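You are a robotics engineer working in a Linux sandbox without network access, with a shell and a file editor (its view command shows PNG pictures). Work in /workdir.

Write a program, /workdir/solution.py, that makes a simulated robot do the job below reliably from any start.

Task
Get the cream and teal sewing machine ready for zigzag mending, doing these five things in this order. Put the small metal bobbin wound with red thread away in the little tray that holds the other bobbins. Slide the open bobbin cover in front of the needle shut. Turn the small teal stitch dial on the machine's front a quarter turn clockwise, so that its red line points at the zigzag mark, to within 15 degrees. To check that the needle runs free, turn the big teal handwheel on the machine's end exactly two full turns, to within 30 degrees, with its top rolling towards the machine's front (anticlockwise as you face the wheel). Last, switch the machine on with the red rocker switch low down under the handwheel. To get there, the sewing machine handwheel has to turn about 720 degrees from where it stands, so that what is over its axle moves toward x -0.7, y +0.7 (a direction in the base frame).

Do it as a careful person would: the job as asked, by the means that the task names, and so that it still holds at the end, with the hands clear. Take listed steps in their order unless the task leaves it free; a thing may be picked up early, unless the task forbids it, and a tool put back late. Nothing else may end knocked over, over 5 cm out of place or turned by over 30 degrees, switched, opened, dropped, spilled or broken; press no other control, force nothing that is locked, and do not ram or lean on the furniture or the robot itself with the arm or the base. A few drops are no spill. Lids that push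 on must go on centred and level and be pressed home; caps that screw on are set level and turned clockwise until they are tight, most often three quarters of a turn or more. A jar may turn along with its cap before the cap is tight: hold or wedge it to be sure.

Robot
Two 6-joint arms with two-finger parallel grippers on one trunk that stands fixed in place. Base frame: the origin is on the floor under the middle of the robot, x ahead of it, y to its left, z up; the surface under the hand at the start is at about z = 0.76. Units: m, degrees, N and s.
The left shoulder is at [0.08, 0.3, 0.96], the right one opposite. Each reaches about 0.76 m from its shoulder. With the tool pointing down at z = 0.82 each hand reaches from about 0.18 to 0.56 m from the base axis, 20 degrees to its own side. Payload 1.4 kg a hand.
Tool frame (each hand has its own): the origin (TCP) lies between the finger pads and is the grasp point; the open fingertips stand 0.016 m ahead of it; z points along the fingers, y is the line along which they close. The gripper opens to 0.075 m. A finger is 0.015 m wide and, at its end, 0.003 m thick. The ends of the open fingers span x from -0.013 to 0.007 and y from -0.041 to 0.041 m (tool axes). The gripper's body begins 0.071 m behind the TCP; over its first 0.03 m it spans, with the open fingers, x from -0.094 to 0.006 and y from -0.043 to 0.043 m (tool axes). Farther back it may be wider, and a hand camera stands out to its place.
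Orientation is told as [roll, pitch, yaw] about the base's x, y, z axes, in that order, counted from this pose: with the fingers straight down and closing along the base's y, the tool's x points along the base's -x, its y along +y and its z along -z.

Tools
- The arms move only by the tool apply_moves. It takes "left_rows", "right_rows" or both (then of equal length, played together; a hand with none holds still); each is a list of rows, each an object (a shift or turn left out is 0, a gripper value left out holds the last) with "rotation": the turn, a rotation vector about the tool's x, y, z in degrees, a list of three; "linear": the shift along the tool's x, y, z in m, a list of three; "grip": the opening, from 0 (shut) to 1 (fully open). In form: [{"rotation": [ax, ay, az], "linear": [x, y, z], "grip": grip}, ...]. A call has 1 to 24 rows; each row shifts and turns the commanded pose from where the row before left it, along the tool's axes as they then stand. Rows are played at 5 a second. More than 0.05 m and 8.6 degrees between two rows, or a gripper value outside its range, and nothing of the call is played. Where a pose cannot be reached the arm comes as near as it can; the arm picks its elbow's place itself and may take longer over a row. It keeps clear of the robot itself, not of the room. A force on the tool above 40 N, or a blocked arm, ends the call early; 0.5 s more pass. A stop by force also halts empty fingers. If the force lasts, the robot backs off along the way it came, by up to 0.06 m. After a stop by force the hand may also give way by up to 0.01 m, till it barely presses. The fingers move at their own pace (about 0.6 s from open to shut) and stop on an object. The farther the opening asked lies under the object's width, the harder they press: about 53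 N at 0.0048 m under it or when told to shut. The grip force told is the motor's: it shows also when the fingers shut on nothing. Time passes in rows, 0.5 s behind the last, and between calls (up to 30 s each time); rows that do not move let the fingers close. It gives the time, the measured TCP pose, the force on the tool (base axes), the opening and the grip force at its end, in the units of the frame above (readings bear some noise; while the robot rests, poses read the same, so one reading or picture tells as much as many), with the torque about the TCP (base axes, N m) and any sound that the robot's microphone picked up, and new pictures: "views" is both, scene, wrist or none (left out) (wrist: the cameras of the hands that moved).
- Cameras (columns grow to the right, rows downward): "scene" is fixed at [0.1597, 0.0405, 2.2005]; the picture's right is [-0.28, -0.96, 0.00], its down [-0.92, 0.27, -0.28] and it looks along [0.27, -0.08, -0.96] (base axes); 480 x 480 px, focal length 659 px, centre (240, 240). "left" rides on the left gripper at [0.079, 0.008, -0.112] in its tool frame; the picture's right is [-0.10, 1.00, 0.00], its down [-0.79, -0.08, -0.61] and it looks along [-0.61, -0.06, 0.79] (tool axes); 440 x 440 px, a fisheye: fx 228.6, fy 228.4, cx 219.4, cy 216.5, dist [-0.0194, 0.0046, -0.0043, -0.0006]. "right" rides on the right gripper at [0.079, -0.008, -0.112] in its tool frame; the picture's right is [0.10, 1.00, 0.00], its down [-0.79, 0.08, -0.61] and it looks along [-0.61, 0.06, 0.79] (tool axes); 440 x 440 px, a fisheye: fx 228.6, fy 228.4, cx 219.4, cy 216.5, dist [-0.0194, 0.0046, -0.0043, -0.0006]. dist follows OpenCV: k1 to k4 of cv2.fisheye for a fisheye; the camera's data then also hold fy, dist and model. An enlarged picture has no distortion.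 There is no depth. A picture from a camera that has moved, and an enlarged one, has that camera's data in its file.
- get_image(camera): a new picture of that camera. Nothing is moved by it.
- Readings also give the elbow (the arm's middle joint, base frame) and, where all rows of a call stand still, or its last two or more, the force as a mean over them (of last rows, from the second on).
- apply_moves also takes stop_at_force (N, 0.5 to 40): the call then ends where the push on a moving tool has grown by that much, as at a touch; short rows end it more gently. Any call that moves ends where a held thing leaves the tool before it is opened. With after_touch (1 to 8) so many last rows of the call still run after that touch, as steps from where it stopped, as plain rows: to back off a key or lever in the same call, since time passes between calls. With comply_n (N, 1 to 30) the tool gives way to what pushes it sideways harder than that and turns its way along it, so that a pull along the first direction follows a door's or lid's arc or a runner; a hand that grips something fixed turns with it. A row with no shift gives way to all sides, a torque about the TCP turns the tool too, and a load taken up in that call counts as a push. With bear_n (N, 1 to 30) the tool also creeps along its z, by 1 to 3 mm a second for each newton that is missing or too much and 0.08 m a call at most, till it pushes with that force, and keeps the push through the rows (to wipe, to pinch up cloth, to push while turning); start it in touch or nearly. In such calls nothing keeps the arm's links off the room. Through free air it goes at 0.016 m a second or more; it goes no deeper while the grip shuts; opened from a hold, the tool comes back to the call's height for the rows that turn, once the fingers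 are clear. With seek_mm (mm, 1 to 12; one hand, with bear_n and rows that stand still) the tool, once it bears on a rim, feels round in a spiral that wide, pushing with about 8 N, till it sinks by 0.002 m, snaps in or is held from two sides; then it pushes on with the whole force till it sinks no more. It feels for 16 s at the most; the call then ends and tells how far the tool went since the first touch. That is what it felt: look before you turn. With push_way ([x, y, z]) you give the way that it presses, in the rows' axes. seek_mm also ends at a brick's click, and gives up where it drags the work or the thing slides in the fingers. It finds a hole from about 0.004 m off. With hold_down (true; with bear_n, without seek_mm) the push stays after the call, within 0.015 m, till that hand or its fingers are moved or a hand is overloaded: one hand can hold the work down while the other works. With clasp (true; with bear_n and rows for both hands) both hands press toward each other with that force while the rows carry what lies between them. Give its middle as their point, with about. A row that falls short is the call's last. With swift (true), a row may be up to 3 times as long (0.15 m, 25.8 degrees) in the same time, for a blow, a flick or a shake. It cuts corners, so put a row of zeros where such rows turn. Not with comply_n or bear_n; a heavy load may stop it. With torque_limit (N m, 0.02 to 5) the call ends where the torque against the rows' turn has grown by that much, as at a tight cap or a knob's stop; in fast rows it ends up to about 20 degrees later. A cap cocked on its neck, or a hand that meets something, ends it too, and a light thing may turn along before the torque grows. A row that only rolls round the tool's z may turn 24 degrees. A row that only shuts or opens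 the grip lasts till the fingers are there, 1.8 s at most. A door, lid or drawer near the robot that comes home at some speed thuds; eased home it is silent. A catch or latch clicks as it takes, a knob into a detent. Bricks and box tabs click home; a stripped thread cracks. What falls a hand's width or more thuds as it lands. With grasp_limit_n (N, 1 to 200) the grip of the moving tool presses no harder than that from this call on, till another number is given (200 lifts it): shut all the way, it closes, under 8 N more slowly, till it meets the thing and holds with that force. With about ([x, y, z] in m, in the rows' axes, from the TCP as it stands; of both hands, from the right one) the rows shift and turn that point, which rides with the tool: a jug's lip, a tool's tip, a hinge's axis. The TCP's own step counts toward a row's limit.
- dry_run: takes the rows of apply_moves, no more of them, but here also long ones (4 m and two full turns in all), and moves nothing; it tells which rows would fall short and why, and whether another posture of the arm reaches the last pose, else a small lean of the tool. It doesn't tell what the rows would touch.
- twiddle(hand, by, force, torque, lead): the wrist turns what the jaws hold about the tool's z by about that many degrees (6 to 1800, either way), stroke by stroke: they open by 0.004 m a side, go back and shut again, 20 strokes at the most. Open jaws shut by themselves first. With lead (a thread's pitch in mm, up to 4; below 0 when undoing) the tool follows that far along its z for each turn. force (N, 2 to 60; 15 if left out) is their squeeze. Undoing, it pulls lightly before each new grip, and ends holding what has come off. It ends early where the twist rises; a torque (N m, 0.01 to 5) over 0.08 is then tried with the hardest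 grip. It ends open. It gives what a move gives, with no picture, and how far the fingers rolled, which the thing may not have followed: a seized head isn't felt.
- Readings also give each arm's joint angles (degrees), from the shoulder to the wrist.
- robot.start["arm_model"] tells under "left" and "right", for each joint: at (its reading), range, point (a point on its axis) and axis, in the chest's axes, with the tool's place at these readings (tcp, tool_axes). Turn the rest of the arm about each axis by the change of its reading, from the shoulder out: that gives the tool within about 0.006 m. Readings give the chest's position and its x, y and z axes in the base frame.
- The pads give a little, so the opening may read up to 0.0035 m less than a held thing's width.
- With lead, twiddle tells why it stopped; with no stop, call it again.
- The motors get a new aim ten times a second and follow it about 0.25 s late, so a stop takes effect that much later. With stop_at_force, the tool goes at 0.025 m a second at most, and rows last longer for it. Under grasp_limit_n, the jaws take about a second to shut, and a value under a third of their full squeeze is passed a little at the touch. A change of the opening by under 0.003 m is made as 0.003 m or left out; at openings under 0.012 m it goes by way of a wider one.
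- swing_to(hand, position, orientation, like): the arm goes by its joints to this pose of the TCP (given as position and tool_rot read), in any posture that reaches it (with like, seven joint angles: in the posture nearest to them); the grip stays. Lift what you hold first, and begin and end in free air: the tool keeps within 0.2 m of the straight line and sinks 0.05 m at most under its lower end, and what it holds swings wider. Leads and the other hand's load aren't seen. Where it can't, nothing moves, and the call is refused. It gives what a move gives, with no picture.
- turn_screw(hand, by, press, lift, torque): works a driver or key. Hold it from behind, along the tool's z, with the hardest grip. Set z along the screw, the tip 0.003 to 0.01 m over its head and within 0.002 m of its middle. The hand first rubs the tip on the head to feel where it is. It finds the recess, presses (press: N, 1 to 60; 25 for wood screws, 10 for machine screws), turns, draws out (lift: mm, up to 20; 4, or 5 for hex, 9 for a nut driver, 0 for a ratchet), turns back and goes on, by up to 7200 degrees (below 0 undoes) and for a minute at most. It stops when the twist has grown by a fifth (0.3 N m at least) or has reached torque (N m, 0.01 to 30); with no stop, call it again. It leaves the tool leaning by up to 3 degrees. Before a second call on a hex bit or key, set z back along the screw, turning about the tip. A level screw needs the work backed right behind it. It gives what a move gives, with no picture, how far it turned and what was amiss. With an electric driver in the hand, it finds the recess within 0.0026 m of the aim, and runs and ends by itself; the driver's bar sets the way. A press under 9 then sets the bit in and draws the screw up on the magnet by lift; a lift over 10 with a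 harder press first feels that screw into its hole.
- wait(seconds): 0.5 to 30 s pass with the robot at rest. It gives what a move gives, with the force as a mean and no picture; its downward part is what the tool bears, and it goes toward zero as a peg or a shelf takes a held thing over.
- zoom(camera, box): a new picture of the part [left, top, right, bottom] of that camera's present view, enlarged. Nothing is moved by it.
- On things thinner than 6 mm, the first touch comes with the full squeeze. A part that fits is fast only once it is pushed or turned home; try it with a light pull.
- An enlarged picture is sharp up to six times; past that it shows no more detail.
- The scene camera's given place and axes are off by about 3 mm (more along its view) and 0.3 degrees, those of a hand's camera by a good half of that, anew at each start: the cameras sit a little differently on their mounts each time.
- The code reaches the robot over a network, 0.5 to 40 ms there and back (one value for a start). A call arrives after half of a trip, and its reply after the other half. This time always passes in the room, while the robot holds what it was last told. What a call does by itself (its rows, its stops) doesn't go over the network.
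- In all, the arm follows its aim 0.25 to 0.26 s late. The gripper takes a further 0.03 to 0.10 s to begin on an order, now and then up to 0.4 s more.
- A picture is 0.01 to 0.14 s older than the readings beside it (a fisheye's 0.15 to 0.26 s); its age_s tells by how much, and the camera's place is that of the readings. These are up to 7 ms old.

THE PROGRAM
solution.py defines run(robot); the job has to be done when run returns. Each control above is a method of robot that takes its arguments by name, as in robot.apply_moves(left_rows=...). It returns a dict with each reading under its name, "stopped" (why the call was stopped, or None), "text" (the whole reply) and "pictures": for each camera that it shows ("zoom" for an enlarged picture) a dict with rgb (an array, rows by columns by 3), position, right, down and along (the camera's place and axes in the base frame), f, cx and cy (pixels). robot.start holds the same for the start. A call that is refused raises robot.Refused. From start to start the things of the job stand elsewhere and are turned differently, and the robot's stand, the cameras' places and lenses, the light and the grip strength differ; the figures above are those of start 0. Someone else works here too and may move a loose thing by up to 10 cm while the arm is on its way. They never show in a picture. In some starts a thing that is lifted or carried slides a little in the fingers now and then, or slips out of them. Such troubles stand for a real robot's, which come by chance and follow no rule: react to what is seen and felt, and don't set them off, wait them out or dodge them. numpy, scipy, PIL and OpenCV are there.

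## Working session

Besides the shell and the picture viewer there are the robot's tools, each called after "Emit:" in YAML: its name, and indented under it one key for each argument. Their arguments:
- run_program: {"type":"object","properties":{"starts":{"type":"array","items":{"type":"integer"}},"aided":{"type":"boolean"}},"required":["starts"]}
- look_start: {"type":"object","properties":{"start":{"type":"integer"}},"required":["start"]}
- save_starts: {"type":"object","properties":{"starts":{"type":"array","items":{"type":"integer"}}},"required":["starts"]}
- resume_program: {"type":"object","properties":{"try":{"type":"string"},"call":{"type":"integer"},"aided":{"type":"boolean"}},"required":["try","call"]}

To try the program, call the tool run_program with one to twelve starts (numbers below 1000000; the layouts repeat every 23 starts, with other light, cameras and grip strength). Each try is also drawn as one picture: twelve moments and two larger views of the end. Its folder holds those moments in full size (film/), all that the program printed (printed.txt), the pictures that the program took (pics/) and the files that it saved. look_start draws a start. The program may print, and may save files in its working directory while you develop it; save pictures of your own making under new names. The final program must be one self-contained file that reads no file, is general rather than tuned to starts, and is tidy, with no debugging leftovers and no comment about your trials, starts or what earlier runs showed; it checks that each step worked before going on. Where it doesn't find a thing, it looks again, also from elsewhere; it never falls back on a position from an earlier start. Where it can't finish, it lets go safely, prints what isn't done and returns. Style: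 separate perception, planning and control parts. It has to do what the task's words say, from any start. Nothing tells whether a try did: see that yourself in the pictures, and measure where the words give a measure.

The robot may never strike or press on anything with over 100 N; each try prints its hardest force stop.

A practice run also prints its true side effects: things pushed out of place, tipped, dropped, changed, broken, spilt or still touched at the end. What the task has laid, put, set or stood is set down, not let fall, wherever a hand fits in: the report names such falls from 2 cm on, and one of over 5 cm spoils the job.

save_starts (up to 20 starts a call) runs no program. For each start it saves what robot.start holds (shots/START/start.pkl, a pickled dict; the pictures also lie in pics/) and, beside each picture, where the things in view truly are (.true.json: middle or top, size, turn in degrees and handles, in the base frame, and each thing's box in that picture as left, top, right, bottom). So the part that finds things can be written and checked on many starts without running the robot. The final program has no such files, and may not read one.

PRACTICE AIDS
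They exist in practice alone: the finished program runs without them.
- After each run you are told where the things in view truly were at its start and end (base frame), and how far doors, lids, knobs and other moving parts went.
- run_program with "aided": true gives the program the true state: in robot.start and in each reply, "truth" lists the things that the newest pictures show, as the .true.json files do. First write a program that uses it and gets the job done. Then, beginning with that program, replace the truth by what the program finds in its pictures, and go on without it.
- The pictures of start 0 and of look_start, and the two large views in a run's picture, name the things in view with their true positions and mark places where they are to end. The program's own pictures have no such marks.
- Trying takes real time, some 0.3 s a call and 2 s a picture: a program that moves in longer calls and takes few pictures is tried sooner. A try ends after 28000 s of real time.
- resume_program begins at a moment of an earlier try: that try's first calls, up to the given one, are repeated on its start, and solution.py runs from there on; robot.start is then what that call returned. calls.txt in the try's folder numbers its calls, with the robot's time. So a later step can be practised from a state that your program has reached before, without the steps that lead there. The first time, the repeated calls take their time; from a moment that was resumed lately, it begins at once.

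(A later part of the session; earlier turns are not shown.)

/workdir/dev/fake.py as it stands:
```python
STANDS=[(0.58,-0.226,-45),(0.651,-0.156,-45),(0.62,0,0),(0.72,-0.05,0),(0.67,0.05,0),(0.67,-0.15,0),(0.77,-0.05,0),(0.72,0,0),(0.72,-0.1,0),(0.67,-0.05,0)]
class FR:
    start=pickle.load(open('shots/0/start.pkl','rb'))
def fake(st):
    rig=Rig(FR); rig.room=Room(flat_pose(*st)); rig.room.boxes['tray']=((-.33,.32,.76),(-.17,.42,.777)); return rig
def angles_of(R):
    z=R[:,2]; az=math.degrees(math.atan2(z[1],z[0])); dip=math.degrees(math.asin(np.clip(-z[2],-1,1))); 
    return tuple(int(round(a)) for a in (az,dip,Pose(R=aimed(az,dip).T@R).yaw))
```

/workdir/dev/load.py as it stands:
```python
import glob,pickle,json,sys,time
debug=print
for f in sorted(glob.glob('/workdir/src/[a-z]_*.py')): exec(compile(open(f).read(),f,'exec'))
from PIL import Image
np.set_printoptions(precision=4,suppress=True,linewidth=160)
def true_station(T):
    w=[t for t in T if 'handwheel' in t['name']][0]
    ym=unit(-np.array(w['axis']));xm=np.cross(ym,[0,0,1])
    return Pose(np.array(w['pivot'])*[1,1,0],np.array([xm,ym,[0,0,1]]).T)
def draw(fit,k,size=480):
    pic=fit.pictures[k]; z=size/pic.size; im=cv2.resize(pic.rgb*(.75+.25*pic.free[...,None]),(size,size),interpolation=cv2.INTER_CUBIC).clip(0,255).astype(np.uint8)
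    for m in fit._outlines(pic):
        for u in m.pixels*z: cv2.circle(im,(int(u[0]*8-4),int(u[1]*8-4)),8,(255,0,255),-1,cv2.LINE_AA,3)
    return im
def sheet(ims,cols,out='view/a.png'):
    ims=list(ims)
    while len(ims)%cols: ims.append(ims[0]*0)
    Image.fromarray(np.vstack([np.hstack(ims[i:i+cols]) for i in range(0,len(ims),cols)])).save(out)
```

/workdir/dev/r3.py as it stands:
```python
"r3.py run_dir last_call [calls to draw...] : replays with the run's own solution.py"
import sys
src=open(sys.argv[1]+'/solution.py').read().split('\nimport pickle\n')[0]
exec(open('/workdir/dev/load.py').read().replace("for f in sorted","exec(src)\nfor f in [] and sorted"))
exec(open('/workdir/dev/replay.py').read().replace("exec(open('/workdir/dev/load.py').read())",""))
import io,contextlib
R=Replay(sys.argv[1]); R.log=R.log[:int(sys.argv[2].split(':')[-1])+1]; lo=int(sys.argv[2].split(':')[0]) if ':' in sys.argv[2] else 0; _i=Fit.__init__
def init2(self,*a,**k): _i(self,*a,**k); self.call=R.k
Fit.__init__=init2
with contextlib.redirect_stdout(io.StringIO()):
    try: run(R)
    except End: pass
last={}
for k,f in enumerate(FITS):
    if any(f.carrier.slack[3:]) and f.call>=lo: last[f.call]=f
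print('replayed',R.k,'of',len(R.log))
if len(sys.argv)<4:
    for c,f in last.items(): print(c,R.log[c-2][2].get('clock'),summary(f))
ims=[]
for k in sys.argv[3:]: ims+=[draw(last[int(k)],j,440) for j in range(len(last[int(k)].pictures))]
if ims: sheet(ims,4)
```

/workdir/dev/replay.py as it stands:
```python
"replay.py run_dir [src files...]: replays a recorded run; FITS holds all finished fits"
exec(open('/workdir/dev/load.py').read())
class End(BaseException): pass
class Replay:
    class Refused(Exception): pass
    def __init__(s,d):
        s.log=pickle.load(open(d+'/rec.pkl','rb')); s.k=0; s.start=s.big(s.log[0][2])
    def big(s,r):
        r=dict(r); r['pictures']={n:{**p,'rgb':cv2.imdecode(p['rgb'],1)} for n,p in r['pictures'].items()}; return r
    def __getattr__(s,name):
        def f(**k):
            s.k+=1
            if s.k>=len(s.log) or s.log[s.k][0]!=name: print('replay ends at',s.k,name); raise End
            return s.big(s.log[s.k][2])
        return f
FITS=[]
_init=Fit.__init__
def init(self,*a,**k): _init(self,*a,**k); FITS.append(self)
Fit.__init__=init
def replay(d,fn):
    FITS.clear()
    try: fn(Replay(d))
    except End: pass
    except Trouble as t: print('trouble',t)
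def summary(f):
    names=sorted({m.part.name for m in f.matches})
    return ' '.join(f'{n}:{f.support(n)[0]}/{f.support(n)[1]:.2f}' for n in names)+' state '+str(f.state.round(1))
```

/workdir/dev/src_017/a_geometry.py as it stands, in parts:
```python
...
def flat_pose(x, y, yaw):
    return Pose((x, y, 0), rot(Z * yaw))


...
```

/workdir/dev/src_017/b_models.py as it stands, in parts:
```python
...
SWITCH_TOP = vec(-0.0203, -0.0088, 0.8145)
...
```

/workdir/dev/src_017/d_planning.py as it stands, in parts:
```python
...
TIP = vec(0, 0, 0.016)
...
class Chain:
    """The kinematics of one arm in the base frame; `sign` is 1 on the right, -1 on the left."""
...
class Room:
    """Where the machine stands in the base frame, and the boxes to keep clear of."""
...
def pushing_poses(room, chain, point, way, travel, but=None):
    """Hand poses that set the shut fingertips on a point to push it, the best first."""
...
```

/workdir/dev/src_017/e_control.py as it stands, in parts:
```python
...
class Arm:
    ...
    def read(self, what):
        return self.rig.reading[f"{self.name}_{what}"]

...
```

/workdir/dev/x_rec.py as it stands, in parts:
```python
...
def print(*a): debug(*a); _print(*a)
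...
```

```bash
cd /workdir && for s in 28 31 35; do echo == $s; sed -n '/done turn the handwheel/,$p' runs/017_start$s/log.txt | grep -A3 -B1 HEARD | cut -c1-120; done; python - <<'EOF'
exec(open('/workdir/dev/load.py').read()); exec(open('dev/fake.py').read())
for st in STANDS:
    room=Room(flat_pose(*st))
    L=pushing_poses(room,Chain(1),SWITCH_TOP,Y,0)
    print(st,[(angles_of(p.R),((p(TIP+X*.0067)-p(TIP-X*.0058))*1e3).round(0).tolist(),round(p(TIP+X*.0041)[2]*1e3)) for p in L[:3]])
EOF
python dev/r3.py runs/017_start30 297:380 | cut -c1-200;  python dev/r3.py runs/017_start43 329:403 | cut -c1-200
```

```text
== 28
 367   N 11.1 [-1.4  3.3 -0.9]
 368 HEARD 368 click
 368   N 14.0 [-1.4  4.8  0.6]
 377 display [0.2168 0.3031 0.3658] 1.0
 377 done switch the machine on 490.9
== 31
 410   N 19.0 [-0.4  8.   0.1]
 411 HEARD 411 click
 411   N 21.9 [ 0.4 10.3  0.9]
 421 display [0.3999 0.4763 0.529 ] 1.0
 421 done switch the machine on 601.8
== 35
 505   N 10.6 [0.8 9.2 0.7]
 506 HEARD 506 click
 506   N 11.9 [ 0.2 11.8  1.3]
 516 display [0.2963 0.3963 0.4506] 1.0
 516 done switch the machine on 675.9
(0.58, -0.226, -45) [((45, 25, 30), [-8.0, 1.0, -10.0], 814), ((55, 40, 45), [-10.0, 0.0, -7.0], 813), ((60, 50, 60), [-12.0, 1.0, -4.0], 814)]
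(0.651, -0.156, -45) [((45, 25, 30), [-8.0, 1.0, -10.0], 814), ((55, 40, 45), [-10.0, 0.0, -7.0], 813), ((60, 50, 60), [-12.0, 1.0, -4.0], 814)]
(0.62, 0, 0) [((45, 25, 30), [-8.0, 1.0, -10.0], 814), ((55, 40, 45), [-10.0, 0.0, -7.0], 813), ((60, 50, 60), [-12.0, 1.0, -4.0], 814)]
(0.72, -0.05, 0) [((45, 25, 30), [-8.0, 1.0, -10.0], 814), ((40, 35, 45), [-10.0, 4.0, -7.0], 816), ((45, 30, 15), [-7.0, -2.0, -10.0], 807)]
(0.67, 0.05, 0) [((45, 25, 30), [-8.0, 1.0, -10.0], 814), ((50, 35, 45), [-10.0, 2.0, -7.0], 815), ((30, 30, 30), [-8.0, 3.0, -9.0], 816)]
(0.67, -0.15, 0) [((45, 25, 30), [-8.0, 1.0, -10.0], 814), ((55, 40, 45), [-10.0, 0.0, -7.0], 813), ((40, 35, 45), [-10.0, 4.0, -7.0], 816)]
(0.77, -0.05, 0) [((30, 25, 30), [-7.0, 3.0, -10.0], 816), ((35, 25, 15), [-6.0, -0.0, -11.0], 810)]
(0.72, 0, 0) [((45, 25, 30), [-8.0, 1.0, -10.0], 814), ((40, 30, 45), [-9.0, 4.0, -8.0], 816), ((45, 30, 15), [-7.0, -2.0, -10.0], 807)]
(0.72, -0.1, 0) [((45, 25, 30), [-8.0, 1.0, -10.0], 814), ((45, 35, 45), [-10.0, 3.0, -7.0], 816), ((30, 30, 30), [-8.0, 3.0, -9.0], 816)]
(0.67, -0.05, 0) [((45, 25, 30), [-8.0, 1.0, -10.0], 814), ((55, 40, 45), [-10.0, 0.0, -7.0], 813), ((40, 35, 45), [-10.0, 4.0, -7.0], 816)]
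replayed 381 of 381
297 368.7 bed:24/0.89 dial:8/0.73 ring:12/0.67 switch:19/0.86 wheel:94/0.98 state [0.6 0.7 0.1 0.4 0.1 0.1]
301 378.9 bed:19/0.39 button:0/0.00 dial:37/0.97 display:27/0.87 head:14/0.64 plate:7/0.39 slider:2/0.20 switch:75/0.90 state [-0.6 -0.9  0.  -0.7  0.1  0.1]
304 380.3 bed:16/0.30 button:0/0.00 dial:33/0.85 display:27/0.82 head:14/0.67 plate:2/0.11 slider:1/0.09 switch:78/0.91 state [ 0.1 -0.1  0.2 -0.8  0.8  0.1]
316 390.5 bed:5/0.08 button:1/0.14 dial:32/0.84 display:33/0.87 head:13/0.59 slider:9/0.82 switch:76/0.85 state [ 0.1  0.  -1.3  1.4 -1.  -0.1]
347 435.9 bed:9/0.43 button:6/0.55 dial:9/0.53 display:93/0.97 head:26/0.74 plate:33/0.73 slider:13/0.93 switch:0/0.00 wheel:20/0.83 state [-0.4 -0.3  0.5 -0.4 -0.4  0. ]
350 438.8 bed:9/0.45 dial:35/0.66 display:95/0.99 head:7/0.39 plate:19/0.83 slider:12/0.86 switch:0/0.00 state [-0.2 -0.1 -0.1 -0.3 -0.2  0.1]
353 444.0 bed:8/0.40 button:7/0.64 dial:8/0.80 display:92/0.96 head:25/0.71 plate:35/0.76 slider:11/0.79 switch:0/0.00 wheel:21/0.88 state [-0.2 -0.6  1.  -0.2 -0.3 -0.1]
356 446.9 bed:10/0.50 dial:36/0.68 display:93/0.97 head:6/0.38 plate:17/0.81 slider:11/0.79 switch:0/0.00 state [ 0.1 -0.1 -0.1 -0.1  0.1 -0.1]
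360 453.5 bed:26/0.54 button:0/0.00 dial:30/0.75 display:29/0.85 head:11/0.52 plate:9/0.47 slider:6/0.55 switch:75/0.86 state [ 0.1  0.2  0.3  0.3  0.2 -0.1]
364 456.0 bed:13/0.24 button:0/0.00 dial:31/0.79 display:26/0.79 head:14/0.67 plate:1/0.06 slider:1/0.09 switch:75/0.87 state [-0.8  0.8  0.1 -1.2  1.1  0.6]
373 463.4 bed:4/0.07 button:2/0.29 dial:32/0.84 display:32/0.84 head:13/0.59 slider:7/0.64 switch:76/0.84 state [ 0.3  0.2 -0.7  1.4 -1.2 -0.2]
replayed 404 of 404
329 415.0 bed:23/0.85 dial:6/0.55 ring:13/0.59 switch:21/0.95 wheel:88/0.92 state [-0.3  0.9 -0.6 -0.3  0.2  0.2]
333 425.3 bed:12/0.25 button:0/0.00 dial:36/0.90 display:29/0.88 head:13/0.62 plate:6/0.32 slider:2/0.18 switch:74/0.86 state [ 0.6 -0.2  0.9  0.2  0.1 -0.4]
343 433.8 bed:4/0.07 button:0/0.00 dial:34/0.89 display:32/0.84 head:13/0.59 slider:8/0.73 switch:73/0.82 state [-0.   0.1 -0.7  1.1 -0.7 -0.1]
373 478.4 bed:15/0.52 button:6/0.55 dial:10/0.91 display:65/0.68 head:25/0.71 plate:31/0.66 slider:12/0.86 wheel:20/0.91 state [ 0.5  0.7 -0.7 -0.  -0.5  0.2]
376 481.3 bed:10/0.48 button:3/0.43 dial:36/0.80 display:75/0.78 head:11/0.55 plate:21/0.78 slider:11/0.79 switch:0/0.00 state [ 0.2  0.6 -0.5 -0.1 -0.3  0.3]
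379 486.0 bed:14/0.50 button:7/0.64 display:67/0.70 head:24/0.69 plate:30/0.65 slider:12/0.86 switch:0/0.00 wheel:20/0.87 state [ 0.9  0.  -0.6  0.1 -0.3 -0.3]
382 488.8 bed:10/0.48 dial:35/0.78 display:72/0.75 head:9/0.50 plate:18/0.75 slider:11/0.79 switch:0/0.00 state [ 0.  -0.  -0.1  0.1  0.   0.1]
385 493.9 bed:22/0.45 button:0/0.00 dial:39/1.00 display:30/0.88 head:13/0.59 plate:10/0.48 slider:3/0.27 switch:72/0.86 state [-0.4 -0.2  0.5 -0.   0.4 -0.3]
397 504.2 bed:7/0.12 button:0/0.00 dial:33/0.87 display:32/0.86 head:13/0.59 slider:8/0.73 switch:74/0.83 state [ 0.1 -0.2 -0.7  0.2  0.   0.1]
```

```bash
cd /workdir && wc -l src/*.py && cat dev/mk.sh && cat dev/ed.py && cat src/a_geometry.py src/b_models.py
```

```text
  112 src/a_geometry.py
  155 src/b_models.py
  446 src/c_perception.py
  293 src/d_planning.py
  258 src/e_control.py
  365 src/f_job.py
 1629 total
#!/bin/bash
# mk.sh experiment.py -> solution.py ; with no arguments: the final file, without debug lines
cd /workdir
if [ $# = 0 ]; then cat src/[a-z]_*.py | grep -v -E "^\s*debug\(|# DEBUG$" > solution.py
else (cat src/[a-z]_*.py; echo; echo "debug = print"; cat "$@") > solution.py; fi
python -c "import ast;ast.parse(open('solution.py').read())"
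B,C,D,E,F=['/workdir/src/'+n for n in('b_models.py','c_perception.py','d_planning.py','e_control.py','f_job.py')]; A='/workdir/src/a_geometry.py'
def sub(path, old, new):
    s=open(path).read(); assert s.count(old)==1, (path, s.count(old), old); open(path,'w').write(s.replace(old,new))
def span(path, first, last, new):
    s=open(path).read(); a=s.index(first); b=s.index(last,a) if last else len(s); open(path,'w').write(s[:a]+new+s[b:])
"""Gets the sewing machine ready for zigzag mending.

Parts: geometry and models, perception, planning, control, and the job itself.
Units are metres and degrees. The machine frame lies on the floor under the root of
the handwheel: x points from the machine's front to its back, y to the needle end.
"""
import contextlib
import copy
import itertools
import math
from dataclasses import dataclass, field, replace

import cv2
import numpy as np
from scipy.spatial.transform import Rotation

# --------------------------------------------------------------------------------------
# Geometry
# --------------------------------------------------------------------------------------

X, Y, Z = np.eye(3)


def vec(*values):
    return np.array(values, float)


def norm(v):
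    return float(np.linalg.norm(v))


def unit(v):
    return np.asarray(v, float) / norm(v)


def rot(rotvec):
    """The matrix of a rotation vector."""
    return cv2.Rodrigues(np.radians(np.asarray(rotvec, float)))[0]


def rotvec(matrix):
    return Rotation.from_matrix(matrix).as_rotvec(degrees=True)


def wrap(angle, period=360.0):
    return (angle + period / 2) % period - period / 2


class Pose:
    """A place and an orientation; `a @ b` chains two, `a(points)` maps points."""

    def __init__(self, p=(0, 0, 0), R=None):
        self.p = np.asarray(p, float)
        self.R = np.eye(3) if R is None else R

    def __matmul__(self, other):
        return Pose(self.R @ other.p + self.p, self.R @ other.R)

    def __call__(self, points):
        return np.asarray(points, float) @ self.R.T + self.p

    @property
    def inverse(self):
        return Pose(-self.R.T @ self.p, self.R.T)

    @property
    def yaw(self):
        return math.degrees(math.atan2(self.R[1, 0], self.R[0, 0]))

    def shifted(self, shift):
        return Pose(self.p + shift, self.R)

    def nudged(self, twist):
        """Shifted by twist[:3] and turned about its own origin by twist[3:], in outer axes."""
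        return Pose(self.p + twist[:3], rot(twist[3:]) @ self.R)

    def twist_to(self, other):
        return np.r_[other.p - self.p, rotvec(other.R @ self.R.T)]

    def turned_about(self, point, turn):
        R = rot(turn)
        return Pose(point + R @ (self.p - point), R @ self.R)


def flat_pose(x, y, yaw):
    return Pose((x, y, 0), rot(Z * yaw))


def rounded_box(low, high, radius=0.0):
    """Points whose convex hull is a box with rounded edges."""
    low, high = np.asarray(low, float) + radius, np.asarray(high, float) - radius
    octant = [unit(d) for d in itertools.product(range(3), repeat=3) if max(d) == 2]
    points = []
    for upper in itertools.product((False, True), repeat=3):
        corner, signs = np.where(upper, high, low), np.where(upper, 1, -1)
        points += [corner + radius * signs * d for d in octant] if radius else [corner]
    return np.array(points)


def turned_shape(centre, axis, profile, sides=32):
    """Points on a body of revolution; the profile lists (distance along the axis, radius)."""
    u = X if abs(axis[0]) < 0.5 else Y
    angles = np.arange(sides)[:, None] * 2 * np.pi / sides
    ring = np.cos(angles) * u + np.sin(angles) * np.cross(axis, u)
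    return np.vstack([np.asarray(centre) + along * axis + r * ring for along, r in profile])


def box_distance(points, low, high):
    """Signed distance of points from a box, negative inside."""
    out = np.maximum(np.asarray(low) - points, points - np.asarray(high))
    return np.linalg.norm(np.maximum(out, 0), axis=-1) + np.minimum(out.max(axis=-1), 0)

# --------------------------------------------------------------------------------------
# Models of the things of the job
# --------------------------------------------------------------------------------------

DESK = 0.76
WOOD = vec(1.25, 1.0, 0.73)


def tint(rgb):
    """Green against red: teal is well above 0, cream near 0, wood below, red far below."""
    return (rgb[..., 1] - rgb[..., 0]) / (rgb[..., 1] + rgb[..., 0] + 10)


def darkness(rgb):
    return -np.log(np.maximum(rgb.max(axis=-1), 0) + 8)


def blueness(rgb):
    """Blue against red: cream is a little below 0, wood well below."""
    return (rgb[..., 2] - rgb[..., 0]) / (rgb[..., 2] + rgb[..., 0] + 10)


@dataclass(eq=False)
class Part:
    """A convex shape whose outline, within `zone`, shows as a step of `contrast` in a cue."""
    name: str
    points: np.ndarray
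    contrast: float
    inside: tuple = (-np.inf, np.inf)
    landmark: bool = False
    cue: object = tint
    zone: tuple = ((-np.inf,) * 3, (np.inf,) * 3)


@dataclass(eq=False)
class Thing:
    """A rigid body; `slack` is how unsure its pose is along and about x, y and z."""
    parts: list
    pose: Pose = field(default_factory=Pose)
    slack: tuple = (0,) * 6
    blockers: tuple = ()


@dataclass(eq=False)
class Knob:
    """A round teal control that is to be turned about `axis`; its face bears a radial mark."""
    name: str
    face: np.ndarray
    inward: np.ndarray
    axis: np.ndarray
    height: float
    width: float
    mark_radii: tuple


TEAL, RED = (0.06, 1.0), (-1.0, -0.25)

WHEEL = Knob("wheel", vec(0, -0.022, 1.0), Y, -Y, 0.022, 0.071, (0.021, 0.029))
DIAL = Knob("dial", vec(-0.0897, 0.057, 0.96), X, X, 0.019, 0.037, (0.008, 0.014))
SWITCH_TOP = vec(-0.0203, -0.0088, 0.8145)
DISPLAY = vec(-0.0712, 0.032, 0.8742), vec(-0.0711, 0.082, 0.8962)
TAB_SHUT = vec(-0.1105, 0.34, 0.834)
COVER_TRAVEL = 0.042
TRAY_HALF = vec(0.075, 0.045)
TRAY_INNER_HALF = vec(0.070, 0.040)
TRAY_FLOOR, TRAY_RIM = DESK + 0.004, DESK + 0.012
BOBBIN_RADIUS, BOBBIN_HEIGHT = 0.0106, 0.0115

MACHINE_BOXES = {
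    "bed": ((-0.096, 0.0, DESK), (0.095, 0.42, 0.84)),
    "pillar": ((-0.071, 0.0, 0.83), (0.071, 0.116, 1.052)),
    "arm": ((-0.056, 0.1, 0.97), (0.059, 0.305, 1.052)),
    "head": ((-0.061, 0.296, 0.91), (0.059, 0.39, 1.052)),
    "top": ((-0.068, 0.098, 1.0), (0.036, 0.33, 1.072)),
    "wheel": ((-0.033, -0.022, 0.967), (0.033, 0.0, 1.033)),
    "dial": ((-0.09, 0.039, 0.942), (-0.07, 0.075, 0.978)),
    "cover": ((-0.152, 0.318, 0.828), (-0.09, 0.362, 0.842)),
}


def make_machine():
    wheel = turned_shape((0, 0, 1.0), Y, [(-0.0012, 0.0354), (-0.0186, 0.0354), (-0.0222, 0.0318)])
    dial = turned_shape((0, 0.057, 0.96), X,
                        [(-0.0705, 0.0186), (-0.0883, 0.0186), (-0.0896, 0.0173)])
    ring = turned_shape((0.014, 0.1193, 0), Z, [(1.0503, 0.0202), (1.0705, 0.0202)])
    button = turned_shape((0, 0.338, 0.95), X, [(-0.056, 0.0085), (-0.0615, 0.0085)])
    head = rounded_box((-0.0563, 0.2956, 0.9106), (0.059, 0.3815, 1.0519), 0.0199)
    slider = rounded_box((-0.0677, 0.2263, 1.0036), (-0.055, 0.2377, 1.0184), 0.0015)
    plate = rounded_box((-0.047, 0.2997, 0.8393), (0.042, 0.3803, 0.8394))
    bed = rounded_box((-0.0957, 0.0, 0.7667), (0.094, 0.42, 0.8405), 0.0072)
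    rocker = Pose((-0.0205, -0.004, 0.8054), rot(7 * X))(
        rounded_box((-0.0085, -0.0036, -0.0156), (0.0085, 0.0, 0.0156), 0.0015))
    rocker = np.vstack([rocker, rocker * (1, 0, 1) + (0, -0.001, 0.0005)])
    parts = [Part("wheel", wheel, 0.17, TEAL, True, zone=((-1, -1, 0), (1, -0.003, 2))),
             Part("dial", dial, 0.17, TEAL, True),
             Part("head", head, 0.17, TEAL, True), Part("ring", ring, 0.17, TEAL),
             Part("slider", slider, 0.17), Part("button", button, -0.25),
             Part("display", rounded_box(*DISPLAY), 0.06), Part("plate", plate, 0.2, cue=darkness),
             Part("bed", bed, 0.15, (-0.2, 0.1), cue=blueness),
             Part("switch", rocker, -0.4, RED, True)]
    insets = {"bed": 0.008, "pillar": 0.004, "arm": 0.004, "head": 0.018}
    return Thing(parts, blockers=tuple((np.add(MACHINE_BOXES[name][0], inset),
                                        np.subtract(MACHINE_BOXES[name][1], inset))
                                       for name, inset in insets.items()))


def make_cover(opening, slack):
    tab = rounded_box(TAB_SHUT + (0, -0.015, -0.006), TAB_SHUT + (0.013, 0.015, 0.006), 0.002)
    return Thing([Part("tab", tab, 0.17, TEAL, True)], Pose(-X * opening), (slack, 0, 0, 0, 0, 0))


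def make_tray(pose, slack):
    corner, points = 0.0081, []
    for z, inset in ((TRAY_RIM, 0.0019), (TRAY_RIM - 0.0019, 0), (DESK + 0.0005, 0.0016)):
        for signs in itertools.product((-1, 1), repeat=2):
            for a in np.linspace(0, np.pi / 2, 5):
                edge = TRAY_HALF + 0.0002 - corner + (corner - inset) * vec(np.cos(a), np.sin(a))
                points.append([*(edge * signs), z])
    return Thing([Part("tray", np.array(points), 0.18, (-0.22, 0.15), True, blueness)], pose,
                 (slack, slack, 0, 0, 0, 500 * slack))


def make_bobbin(pose):
    """The red bobbin; its pose is that of its middle, with z along its axle."""
    top = BOBBIN_HEIGHT / 2

    def disc(*profile):
        return turned_shape((0, 0, 0), Z, profile, 16)

    return Thing([Part("flange", disc((top, BOBBIN_RADIUS)), 0.1, (-0.22, 0.1)),
                  Part("thread", disc((0.0007 - top, 0.0098), (top - 0.001, 0.0098)), -0.3, RED),
                  Part("hole", disc((top, 0.003)), -0.25)], pose)


def make_fingers(gap):
    """The ends of both fingers, in tool axes."""
    profile = [(0.0041, 0.016, 0.0025), (0.0067, 0.0134, 0.0025), (-0.0058, 0.016, 0.0025),
               (0.0044, -0.014, 0.0094), (-0.031, -0.014, 0.0094)]
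    shapes = [np.array([(x, side * (gap / 2 + y), z) for x, z, thickness in profile
                        for y in (0.0003, thickness)]) for side in (-1, 1)]
    zone = ((-0.02, -0.1, -0.004), (0.1, 0.1, 0.1))
    return Thing([Part("finger", shape, 0.5, cue=darkness, zone=zone) for shape in shapes])


def hand_hulls(gap):
    """Convex shapes that together cover the hand, in tool axes."""
    profile = [(-0.009, 0.0165, 0.004), (0.007, 0.0165, 0.004),
               (0.007, -0.06, 0.022), (-0.08, -0.06, 0.022)]
    fingers = [np.array([(x, side * (gap / 2 + y), z) for x, z, thickness in profile
                         for y in (0, thickness)]) for side in (-1, 1)]
    half = max(0.043, gap / 2 + 0.024)
    return fingers + [rounded_box((-0.094, -half, -0.095), (0.008, half, -0.06)),
                      rounded_box((-0.075, -0.032, -0.2), (-0.012, 0.032, -0.09))]
```

```bash
cd /workdir && cat src/c_perception.py
```

```text
# --------------------------------------------------------------------------------------
# Perception
# --------------------------------------------------------------------------------------

def colour_gains(data):
    """Gains that take out a camera's colour cast, from a picture that shows the wooden desk."""
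    rgb = cv2.GaussianBlur(np.asarray(data["rgb"], np.float32), (0, 0), 1.5)
    wood = rgb[(np.abs(tint(rgb) + 0.14) < 0.11) & (blueness(rgb) < -0.14)]
    if len(wood) < 2000:
        return np.ones(3)
    return WOOD / np.median(wood / (wood[:, 1:2] + 1e-6), axis=0)


class Picture:
    """A picture with its lens. `mount` is the camera's pose on whatever carries it."""

    def __init__(self, data, gains=1.0, carrier=None, grain=1.0):
        self.grain = grain
        self.rgb = (np.asarray(data["rgb"]) * gains).astype(np.float32)
        self.size = self.rgb.shape[0]
        axes = np.array([data["right"], data["down"], data["along"]]).T
        pose = Pose(data["position"], Rotation.from_matrix(axes).as_matrix())
        self.mount = pose if carrier is None else carrier.inverse @ pose
        self.focal = vec(data["f"], data.get("fy", data["f"]))
        self.centre = vec(data["cx"], data["cy"])
        self.dist = data["dist"] if data.get("model") == "fisheye" else None
        self.free = np.zeros((self.size, self.size), np.uint8)
        self.free[3:-3, 3:-3] = 1
        if self.dist is not None:
            rows, columns = np.indices(self.free.shape)
            self.free[np.hypot(columns - self.centre[0], rows - self.centre[1])
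                      > 1.01 * self.focal[0]] = 0

    def _bend(self, angle):
        return angle * (1 + sum(k * angle ** (2 * i + 2) for i, k in enumerate(self.dist)))

    def project(self, points):
        """Pixels of points given in the camera's axes."""
        if self.dist is None:
            return self.centre + self.focal * points[..., :2] / np.maximum(points[..., 2:], 1e-3)
        radius = np.linalg.norm(points[..., :2], axis=-1, keepdims=True) + 1e-12
        angle = np.minimum(np.arctan2(radius, points[..., 2:]), 1.5)
        return self.centre + self.focal * points[..., :2] / radius * self._bend(angle)

    def ray(self, pixel):
        plane = (pixel - self.centre) / self.focal
        if self.dist is None:
            return unit([*plane, 1])
        angles = np.linspace(0, 1.4, 200)
        angle = np.interp(norm(plane), self._bend(angles), angles)
        return vec(*(plane / (norm(plane) + 1e-12) * math.sin(angle)), math.cos(angle))

    def sample(self, pixels, image=None):
        grid = (np.clip(pixels, -9, self.size + 9) - 0.5).astype(np.float32)
        return cv2.remap(self.rgb if image is None else image, grid[..., 0], grid[..., 1],
                         cv2.INTER_LINEAR, borderMode=cv2.BORDER_REPLICATE)

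    def shows(self, pixels):
        index = np.clip(pixels, 0, self.size - 1).astype(int)
        return self.free[index[..., 1], index[..., 0]] > 0

    def hide_hand(self, gap):
        """Marks the pixels that the camera's own hand covers."""
        covered = np.zeros_like(self.free)
        share = np.linspace(0, 1, 6)[:, None, None, None]
        for hull in hand_hulls(gap):
            points = (hull[:, None] * share + hull[None] * (1 - share)).reshape(-1, 3)
            points = self.mount.inverse(points)
            pixels = np.clip(self.project(points[points[:, 2] > 0.005]), -3000, 3000)
            cv2.fillConvexPoly(covered, cv2.convexHull(pixels.astype(np.int32)), 1)
        self.free[cv2.dilate(covered, np.ones((5, 5), np.uint8)) > 0] = 0

    def colours_at(self, carrier, points):
        """Colours of a 2-D array of points, and which of them are in view."""
        pixels = self.project((carrier @ self.mount).inverse(points))
        return self.sample(pixels), self.shows(pixels)

    def box_round(self, carrier, point, half):
        """A square of the picture round a point, for enlarging."""
        pixel = self.project((carrier @ self.mount).inverse(point))
        left, top = (np.clip(pixel, half, self.size - half) - half).astype(int).tolist()
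        return [left, top, left + 2 * half, top + 2 * half]


def level_grid(low, high, z, step):
    """Points on a level plane, indexed by x and y."""
    x, y = np.meshgrid(*(np.arange(a, b, step) for a, b in zip(low, high)), indexing="ij")
    return np.dstack([x, y, np.full_like(x, z)])


def outline(points, picture, spacing, most=48):
    """Samples on the outline of a convex shape: their places, pixels and outward normals."""
    towards = unit(points.mean(axis=0))
    depth = points @ towards
    if depth.min() < 0.01 or towards[2] < 0.2:
        return None
    across = unit(np.cross(towards, Y if abs(towards[1]) < 0.9 else X))
    plane = np.c_[points @ across, points @ np.cross(towards, across)] / depth[:, None]
    start = points[cv2.convexHull((plane * 1000).astype(np.float32), returnPoints=False)[:, 0]]
    side = np.roll(start, -1, axis=0) - start
    corners = picture.project(start)
    lengths = np.linalg.norm(np.roll(corners, -1, axis=0) - corners, axis=1)
    run = np.r_[0, np.cumsum(lengths)]
    count = int(min(most, run[-1] / spacing))
    if count < 6:
        return None
    at = (np.arange(count) + 0.5) * run[-1] / count
    k = np.searchsorted(run, at) - 1
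    places = start[k] + side[k] * ((at - run[k]) / lengths[k])[:, None]
    pixels = picture.project(places)
    tangents = picture.project(places + 0.01 * side[k]) - pixels
    normals = tangents[:, ::-1] * (1, -1) / (np.linalg.norm(tangents, axis=1)[:, None] + 1e-12)
    return places, pixels, normals * np.sign(np.sum((pixels - corners.mean(axis=0)) * normals))


def blocked(points, eye, boxes):
    """Which points a box hides from the eye."""
    hidden = np.zeros(len(points), bool)
    way = eye - points
    way[np.abs(way) < 1e-9] = 1e-9
    for low, high in boxes:
        a, b = (low - points) / way, (high - points) / way
        enter, leave = np.minimum(a, b).max(axis=1), np.maximum(a, b).min(axis=1)
        hidden |= np.maximum(enter, 0) < np.minimum(leave, 1)
    return hidden


def edge_strength(part, inner, outer):
    """How well cue values on both sides of an edge match the part, about 0 to 1."""
    return (inner - outer) / part.contrast * ((inner > part.inside[0]) & (inner < part.inside[1]))


def find_edges(picture, part, pixels, normals, reach):
    """Offsets along the normals to the part's edge, and where one was found."""
    step, blur, width = picture.grain / 2, 2, 6
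    half = int(reach / step) + width + 1
    offsets = np.arange(-half, half + 1) * step
    lines = pixels[:, None] + normals[:, None] * offsets[:, None]
    beside = (normals[:, ::-1] * (1, -1))[:, None]
    colours = sum(picture.sample(lines + beside * k) for k in (-1, 0, 1)) / 3
    sums = np.c_[np.zeros(len(pixels)), np.cumsum(part.cue(colours), axis=1)]
    k = np.arange(width, 2 * half - width + 1)
    strength = edge_strength(part, (sums[:, k - blur + 1] - sums[:, k - width]) / (width - blur + 1),
                             (sums[:, k + width + 1] - sums[:, k + blur]) / (width - blur + 1))
    merit = np.minimum(strength, 1) + 0.15 * np.clip(strength, 0, 3)
    best = np.argmax(merit - 0.3 * (offsets[k] / reach) ** 2, axis=1)
    rows = np.arange(len(pixels))
    window = colours[rows[:, None], k[best][:, None] + np.arange(-width, width + 1)]
    inner, outer = window[:, :2].mean(axis=1), window[:, -2:].mean(axis=1)
    span = (inner - outer)[:, None]
    share = np.sum((window - outer[:, None]) * span, axis=-1) / (np.sum(span ** 2, axis=-1) + 1e-6)
    fine = (np.clip(share, 0, 1).sum(axis=1) - width - 0.5) * step
    return offsets[k[best]] + fine, strength[rows, best] > 0.45


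@dataclass
class Match:
    """Outline points of a part, in its thing's frame, and where a picture shows them."""
    picture: Picture
    thing: Thing
    part: Part
    points: np.ndarray
    pixels: np.ndarray
    normals: np.ndarray
    weights: np.ndarray
    sought: int = 0


class Fit:
    """Moves a camera's carrier and some things, within their slack, until outlines match."""

    def __init__(self, pictures, carrier, things, spacing=3.0):
        self.pictures, self.carrier, self.things, self.spacing = pictures, carrier, things, spacing
        self.bodies = [carrier] + things
        slack = np.concatenate([body.slack for body in self.bodies]).astype(float)
        self.spread = np.diag(slack)[:, slack > 0]
        self.state = np.zeros(self.spread.shape[1])
        self.covariance = np.eye(len(self.state))
        self.matches = []

    def poses(self, state=None):
        twists = (self.spread @ (self.state if state is None else state)).reshape(-1, 6)
        return {body: body.pose.nudged(twist) if twist.any() else body.pose
                for body, twist in zip(self.bodies, twists)}

    def pose(self, body):
        return self.poses()[body]

    def _outlines(self, picture):
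        poses = self.poses()
        camera = poses[self.carrier] @ picture.mount
        for thing in self.things:
            to_camera = camera.inverse @ poses[thing]
            for part in thing.parts:
                found = outline(to_camera(part.points), picture, self.spacing)
                if found is None:
                    continue
                places, pixels, normals = found
                points = to_camera.inverse(places)
                seen = picture.shows(pixels) & (box_distance(points, *part.zone) < 0)
                for other in self.things:
                    if other.blockers:
                        eye = poses[other].inverse @ camera
                        seen &= ~blocked(eye(places), eye.p, other.blockers)
                if seen.sum() >= 5:
                    blur = picture.focal[0] * 0.0003 / np.linalg.norm(places[seen], axis=1)
                    yield Match(picture, thing, part, points[seen], pixels[seen],
                                normals[seen], 1 / np.hypot(0.3, blur), int(seen.sum()))

    def _landmarks(self, reach):
        """Matches that slide whole landmark outlines over the first picture."""
        picture, groups = self.pictures[0], []
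        shifts = np.mgrid[-reach:reach + 1, -reach:reach + 1].reshape(2, -1).T
        for m in self._outlines(picture):
            if not m.part.landmark:
                continue
            cue = cv2.GaussianBlur(m.part.cue(picture.rgb), (0, 0), 0.8)
            moved = m.pixels + shifts[:, None]
            strength = edge_strength(m.part, picture.sample(moved - 2.5 * m.normals, cue),
                                     picture.sample(moved + 2.5 * m.normals, cue))
            score = np.clip(strength, -1, 1).mean(axis=1)
            best = np.argmax(score - 0.05 * np.sum(shifts ** 2, axis=1) / reach ** 2)
            if score[best] > 0.3:
                count = len(m.pixels)
                groups.append([replace(m, pixels=moved[best], normals=np.tile(axis, (count, 1)),
                                       weights=np.full(count, 0.5 / math.sqrt(count)))
                               for axis in np.eye(2)])
        return groups

    def _measure(self, reach):
        self.matches = []
        for picture in self.pictures:
            scale = picture.focal[0] / self.pictures[0].focal[0]
            for m in self._outlines(picture):
                offset, found = find_edges(picture, m.part, m.pixels, m.normals, reach * scale)
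                pixels = m.pixels + m.normals * offset[:, None]
                self.matches.append(replace(
                    m, points=m.points[found], pixels=pixels[found], normals=m.normals[found],
                    weights=m.weights[found] / max(1.0, reach / 2)))

    def _misses(self, state):
        poses, misses = self.poses(state), [np.zeros(0)]
        for m in self.matches:
            to_camera = (poses[self.carrier] @ m.picture.mount).inverse @ poses[m.thing]
            gap = m.picture.project(to_camera(m.points)) - m.pixels
            misses.append(np.sum(gap * m.normals, axis=1) * m.weights)
        return misses

    def _solve(self):
        identity = np.eye(len(self.state))
        for tolerance in (6.0, 3.0, 1.5)[:3 * len(identity)]:
            miss = np.concatenate(self._misses(self.state))
            slope = np.array([np.concatenate(self._misses(self.state + 1e-3 * e)) - miss
                              for e in identity]) / 1e-3
            trust = 1 / (1 + (miss / tolerance) ** 2)
            self.covariance = np.linalg.inv((slope * trust) @ slope.T + identity)
            self.state = self.state - self.covariance @ (slope @ (trust * miss) + self.state)

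    def refine(self, reaches=(5, 3, 2)):
        for reach in reaches:
            self._measure(reach)
            self._solve()
        return self

    def search(self, reach):
        """Fits from afar, led by no landmark, by each and by all, and keeps the best outcome."""
        first, outcomes, leads = self.state, [], self._landmarks(reach)
        for lead in [[], *leads, sum(leads, [])]:
            self.state, self.matches = first, lead
            self._solve()
            self.matches = sum(self._landmarks(8), lead)
            self._solve()
            self.refine((5, 3))
            outcomes.append((self.merit(), self.state))
        self.state = max(outcomes, key=lambda outcome: outcome[0])[1]
        return self.refine((3, 2))

    def merit(self):
        miss = np.concatenate(self._misses(self.state))
        return float(np.sum(np.exp(-miss ** 2 / 4)) - 0.5 * self.state @ self.state)

    def support(self, *names):
        """How many outline points of the named parts, or of all, match, and what share that is."""
        counts = [(np.sum(np.abs(miss) < 2.5), m.sought)
                  for m, miss in zip(self.matches, self._misses(self.state)[1:])
                  if m.part.name in names or not names]
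        matched, sought = np.sum([(0, 0)] + counts, axis=0)
        return int(matched), matched / max(sought, 1)

    def sees(self, *names, count=12, share=0.45):
        matched, matched_share = self.support(*names)
        return matched >= count and matched_share >= share


def mount_error(picture, gap):
    """How the hand camera truly sits against its data, from where it sees the fingertips."""
    view = copy.copy(picture)
    view.mount = Pose()
    camera = Thing([], picture.mount, (0.0015,) * 3 + (0.15,) * 3)
    fit = Fit([view], camera, [make_fingers(gap)], spacing=1.5).refine((7, 5, 3, 2))
    return fit.pose(camera) @ picture.mount.inverse if fit.sees("finger", share=0.7) else Pose()


def guess_machine(picture):
    """The machine's rough pose in the base frame, from the teal head and ring on its top."""
    step = 0.006
    grid = level_grid((0.0, -0.9), (1.3, 0.9), 1.055, step)
    colours, seen = picture.colours_at(Pose(), grid)
    teal = ((tint(colours) > 0.1) & seen).astype(np.float32)
    cream = ((np.abs(tint(colours) + 0.04) < 0.07) & (colours.min(axis=-1) > 70) & seen)
    layers = [cv2.GaussianBlur(layer.astype(np.float32), (0, 0), 1.0) for layer in (teal, cream)]
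    probes = [(0, x, y, 1) for x in (-0.035, 0.035) for y in (0.32, 0.355)]
    probes += [(0, 0.0147, 0.119, 4)]
    probes += [(1, x, y, 0.5) for x in (-0.03, 0.03) for y in (0.04, 0.07, 0.17, 0.23, 0.285)]
    best = (-1.0, None)
    for yaw in range(-180, 180, 3):
        score = 0
        for layer, x, y, weight in probes:
            dx, dy, _ = rot(Z * yaw) @ (x, y - 0.2, 0) / step
            score += weight * cv2.warpAffine(layers[layer], np.float32([[1, 0, -dy], [0, 1, -dx]]),
                                             teal.shape[::-1])
        peak = np.unravel_index(np.argmax(score), score.shape)
        if score[peak] > best[0]:
            best = (score[peak], flat_pose(*grid[peak][:2], yaw) @ Pose(-0.2 * Y))
    return best[1]


def locate_machine(pictures, guess):
    """The machine's pose in the base frame, or None if the pictures don't bear it out."""
    machine = replace(make_machine(), pose=guess, slack=(0.02, 0.02, 0, 0, 0, 4))
    fit = Fit(pictures, Thing([], slack=(0, 0, 0.004, 0, 0, 0)), [machine]).search(10)
    good = fit.sees("head", "ring", count=20) and fit.sees("wheel", "dial", "slider", count=20)
    return fit.pose(machine) if good else None


def guess_trays(picture, carrier):
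    """Likely poses of the tray on the desk in front of the machine, the best first."""
    step = 0.003
    grid = level_grid((-0.6, -0.35), (-0.04, 0.85), TRAY_RIM - 0.003, step)
    colours, seen = picture.colours_at(carrier, grid)
    bluish = np.clip((tint(colours) + 0.07) / 0.07, 0, 1) * (colours.min(axis=-1) > 45)
    bluish = np.where(seen, bluish * (tint(colours) < 0.18), 0.3).astype(np.float32)
    patch = level_grid((-0.105, -0.105), (0.106, 0.106), 0, step)
    guesses = []
    for yaw in range(-90, 90, 6):
        beyond = np.max(np.abs(patch @ rot(Z * yaw))[..., :2] - TRAY_HALF, axis=-1)
        inner, outer = (beyond < 0) & (beyond > -0.012), (beyond > 0.003) & (beyond < 0.015)
        kernel = (inner / inner.sum() + (beyond < 0) / np.sum(beyond < 0)) / 2 - outer / outer.sum()
        score = cv2.filter2D(bluish, -1, kernel.astype(np.float32))
        peak = np.unravel_index(np.argmax(score), score.shape)
        guesses.append((score[peak], flat_pose(*grid[peak][:2], yaw)))
    distinct = []
    for score, pose in sorted(guesses, key=lambda guess: -guess[0]):
        if score > 0.3 and all(norm(pose.p - other.p) > 0.04 for other in distinct):
            distinct.append(pose)
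    return distinct[:3]


def locate_tray(pictures, carrier):
    """The tray's pose, or None."""
    for guess in guess_trays(pictures[0], carrier):
        tray = make_tray(guess, 0.01)
        fit = Fit(pictures, Thing([], carrier, (0, 0, 0.006, 0, 0, 0)), [tray]).refine((6, 4, 3, 2))
        if fit.sees("tray", count=24, share=0.6):
            return fit.pose(tray)
    return None


def free_spot(picture, carrier, tray):
    """The place in the tray's frame that is farthest from any edge in it, and how far."""
    step = 0.0005
    grid = level_grid(-TRAY_INNER_HALF, TRAY_INNER_HALF, TRAY_FLOOR + BOBBIN_HEIGHT / 2, step)
    colours, seen = picture.colours_at(carrier, tray(grid))
    image = cv2.GaussianBlur(np.log(colours + 10), (0, 0), 1.5)
    slope = np.hypot(*np.gradient(image, axis=(0, 1))).max(axis=-1)
    plain = np.pad(seen & (slope < 0.025), 1).astype(np.uint8)
    room = cv2.distanceTransform(plain, cv2.DIST_L2, 5)[1:-1, 1:-1] * step
    return grid[room > room.max() - 0.001].mean(axis=0) * (1, 1, 0), float(room.max())


def red_spots(picture, carrier, height):
    """Places, at a height, of red patches no larger than the bobbin, with their areas."""
    camera = carrier @ picture.mount
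    red = (tint(cv2.GaussianBlur(picture.rgb, (0, 0), 0.7)) < -0.33) & (picture.free > 0)
    count, _, stats, middles = cv2.connectedComponentsWithStats(red.astype(np.uint8))
    for k in range(1, count):
        ray = camera.R @ picture.ray(middles[k] + 0.5)
        if ray[2] > -0.15:
            continue
        distance = (height - camera.p[2]) / ray[2]
        scale = distance / picture.focal[0]
        if stats[k, 4] * scale ** 2 > 6e-6 and max(stats[k, 2:4]) * scale < 0.034:
            yield camera.p + distance * ray, stats[k, 4] * scale ** 2


def locate_bobbin(pictures, carrier, near, within):
    """The foot of the red bobbin, if it stands upright within a distance of a place."""
    rise = Z * BOBBIN_HEIGHT / 2
    eye, near, best = (carrier @ pictures[0].mount).p, near + rise, (0.0, None)
    for spot, _ in itertools.chain(*(red_spots(view, carrier, near[2]) for view in pictures)):
        away = (spot - eye) * (1, 1, 0)
        as_side = spot + unit(away) * 0.8 * BOBBIN_RADIUS
        as_hole = spot - away * BOBBIN_HEIGHT / 2 / (eye[2] - near[2])
        for guess in (as_side, as_hole) if norm(spot - near) < within else ():
            bobbin = replace(make_bobbin(Pose(guess)), slack=(0.004, 0.004, 0.0015, 0, 0, 0))
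            fit = Fit(pictures, Thing([], carrier), [bobbin], spacing=2.0).refine((4, 3, 2))
            if fit.sees("flange", "thread", "hole", count=20, share=0.3) and fit.merit() > best[0]:
                best = (fit.merit(), fit.pose(bobbin).p - rise)
    return best[1]


def locate_toppled_bobbin(picture, carrier, near, within):
    """The desk under a red patch as large as the thread of a bobbin on its side, or None."""
    spots = [spot for spot, area in red_spots(picture, carrier, DESK + 1.3 * BOBBIN_RADIUS)
             if 6e-5 < area < 3e-4 and norm(spot - near) < within]
    return vec(*min(spots, key=lambda spot: norm(spot - near))[:2], DESK) if spots else None


def display_lit(picture, carrier):
    """Whether the display shows a figure, or None if it is hidden."""
    y, z = np.meshgrid(*np.linspace(DISPLAY[0] + 0.002, DISPLAY[1] - 0.002, 60).T[1:])
    colours, seen = picture.colours_at(carrier, np.dstack([np.full_like(y, DISPLAY[0][0]), y, z]))
    brightness = cv2.GaussianBlur(colours.mean(axis=-1), (0, 0), 0.8)
    ground = cv2.morphologyEx(brightness, cv2.MORPH_CLOSE, np.ones((1, 11), np.uint8))
    ink = 1 - brightness[:, 6:-6] / ground[:, 6:-6]
    debug('display', np.percentile(ink, [90, 95, 98]), seen.mean())
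    return bool(np.percentile(ink, 95) > 0.07) if seen.all() else None


def mark_angle(picture, carrier, knob):
    """How far a knob's mark is turned from the top, or None if it is hidden."""
    angles = np.arange(360)
    spokes = np.array([rot(knob.axis * angle) @ Z for angle in angles])
    points = knob.face + np.linspace(*knob.mark_radii, 6)[:, None, None] * spokes
    colours, seen = picture.colours_at(carrier, points)
    cue = tint(colours)
    teal = np.median(cue[seen]) if seen.mean() > 0.4 else 0
    if teal < TEAL[0]:
        return None
    pale = np.median(np.where(seen & (colours.max(axis=-1) > 60), 1 - cue / teal, 0), axis=0)
    peak = np.argmax(pale)
    offsets = wrap(angles - peak)
    marked = pale > 0.5 * pale[peak]
    if pale[peak] < 0.45 or np.any(marked & (np.abs(offsets) > 30)):
        return None
    return float(wrap(peak + np.average(offsets[marked], weights=pale[marked])))
```

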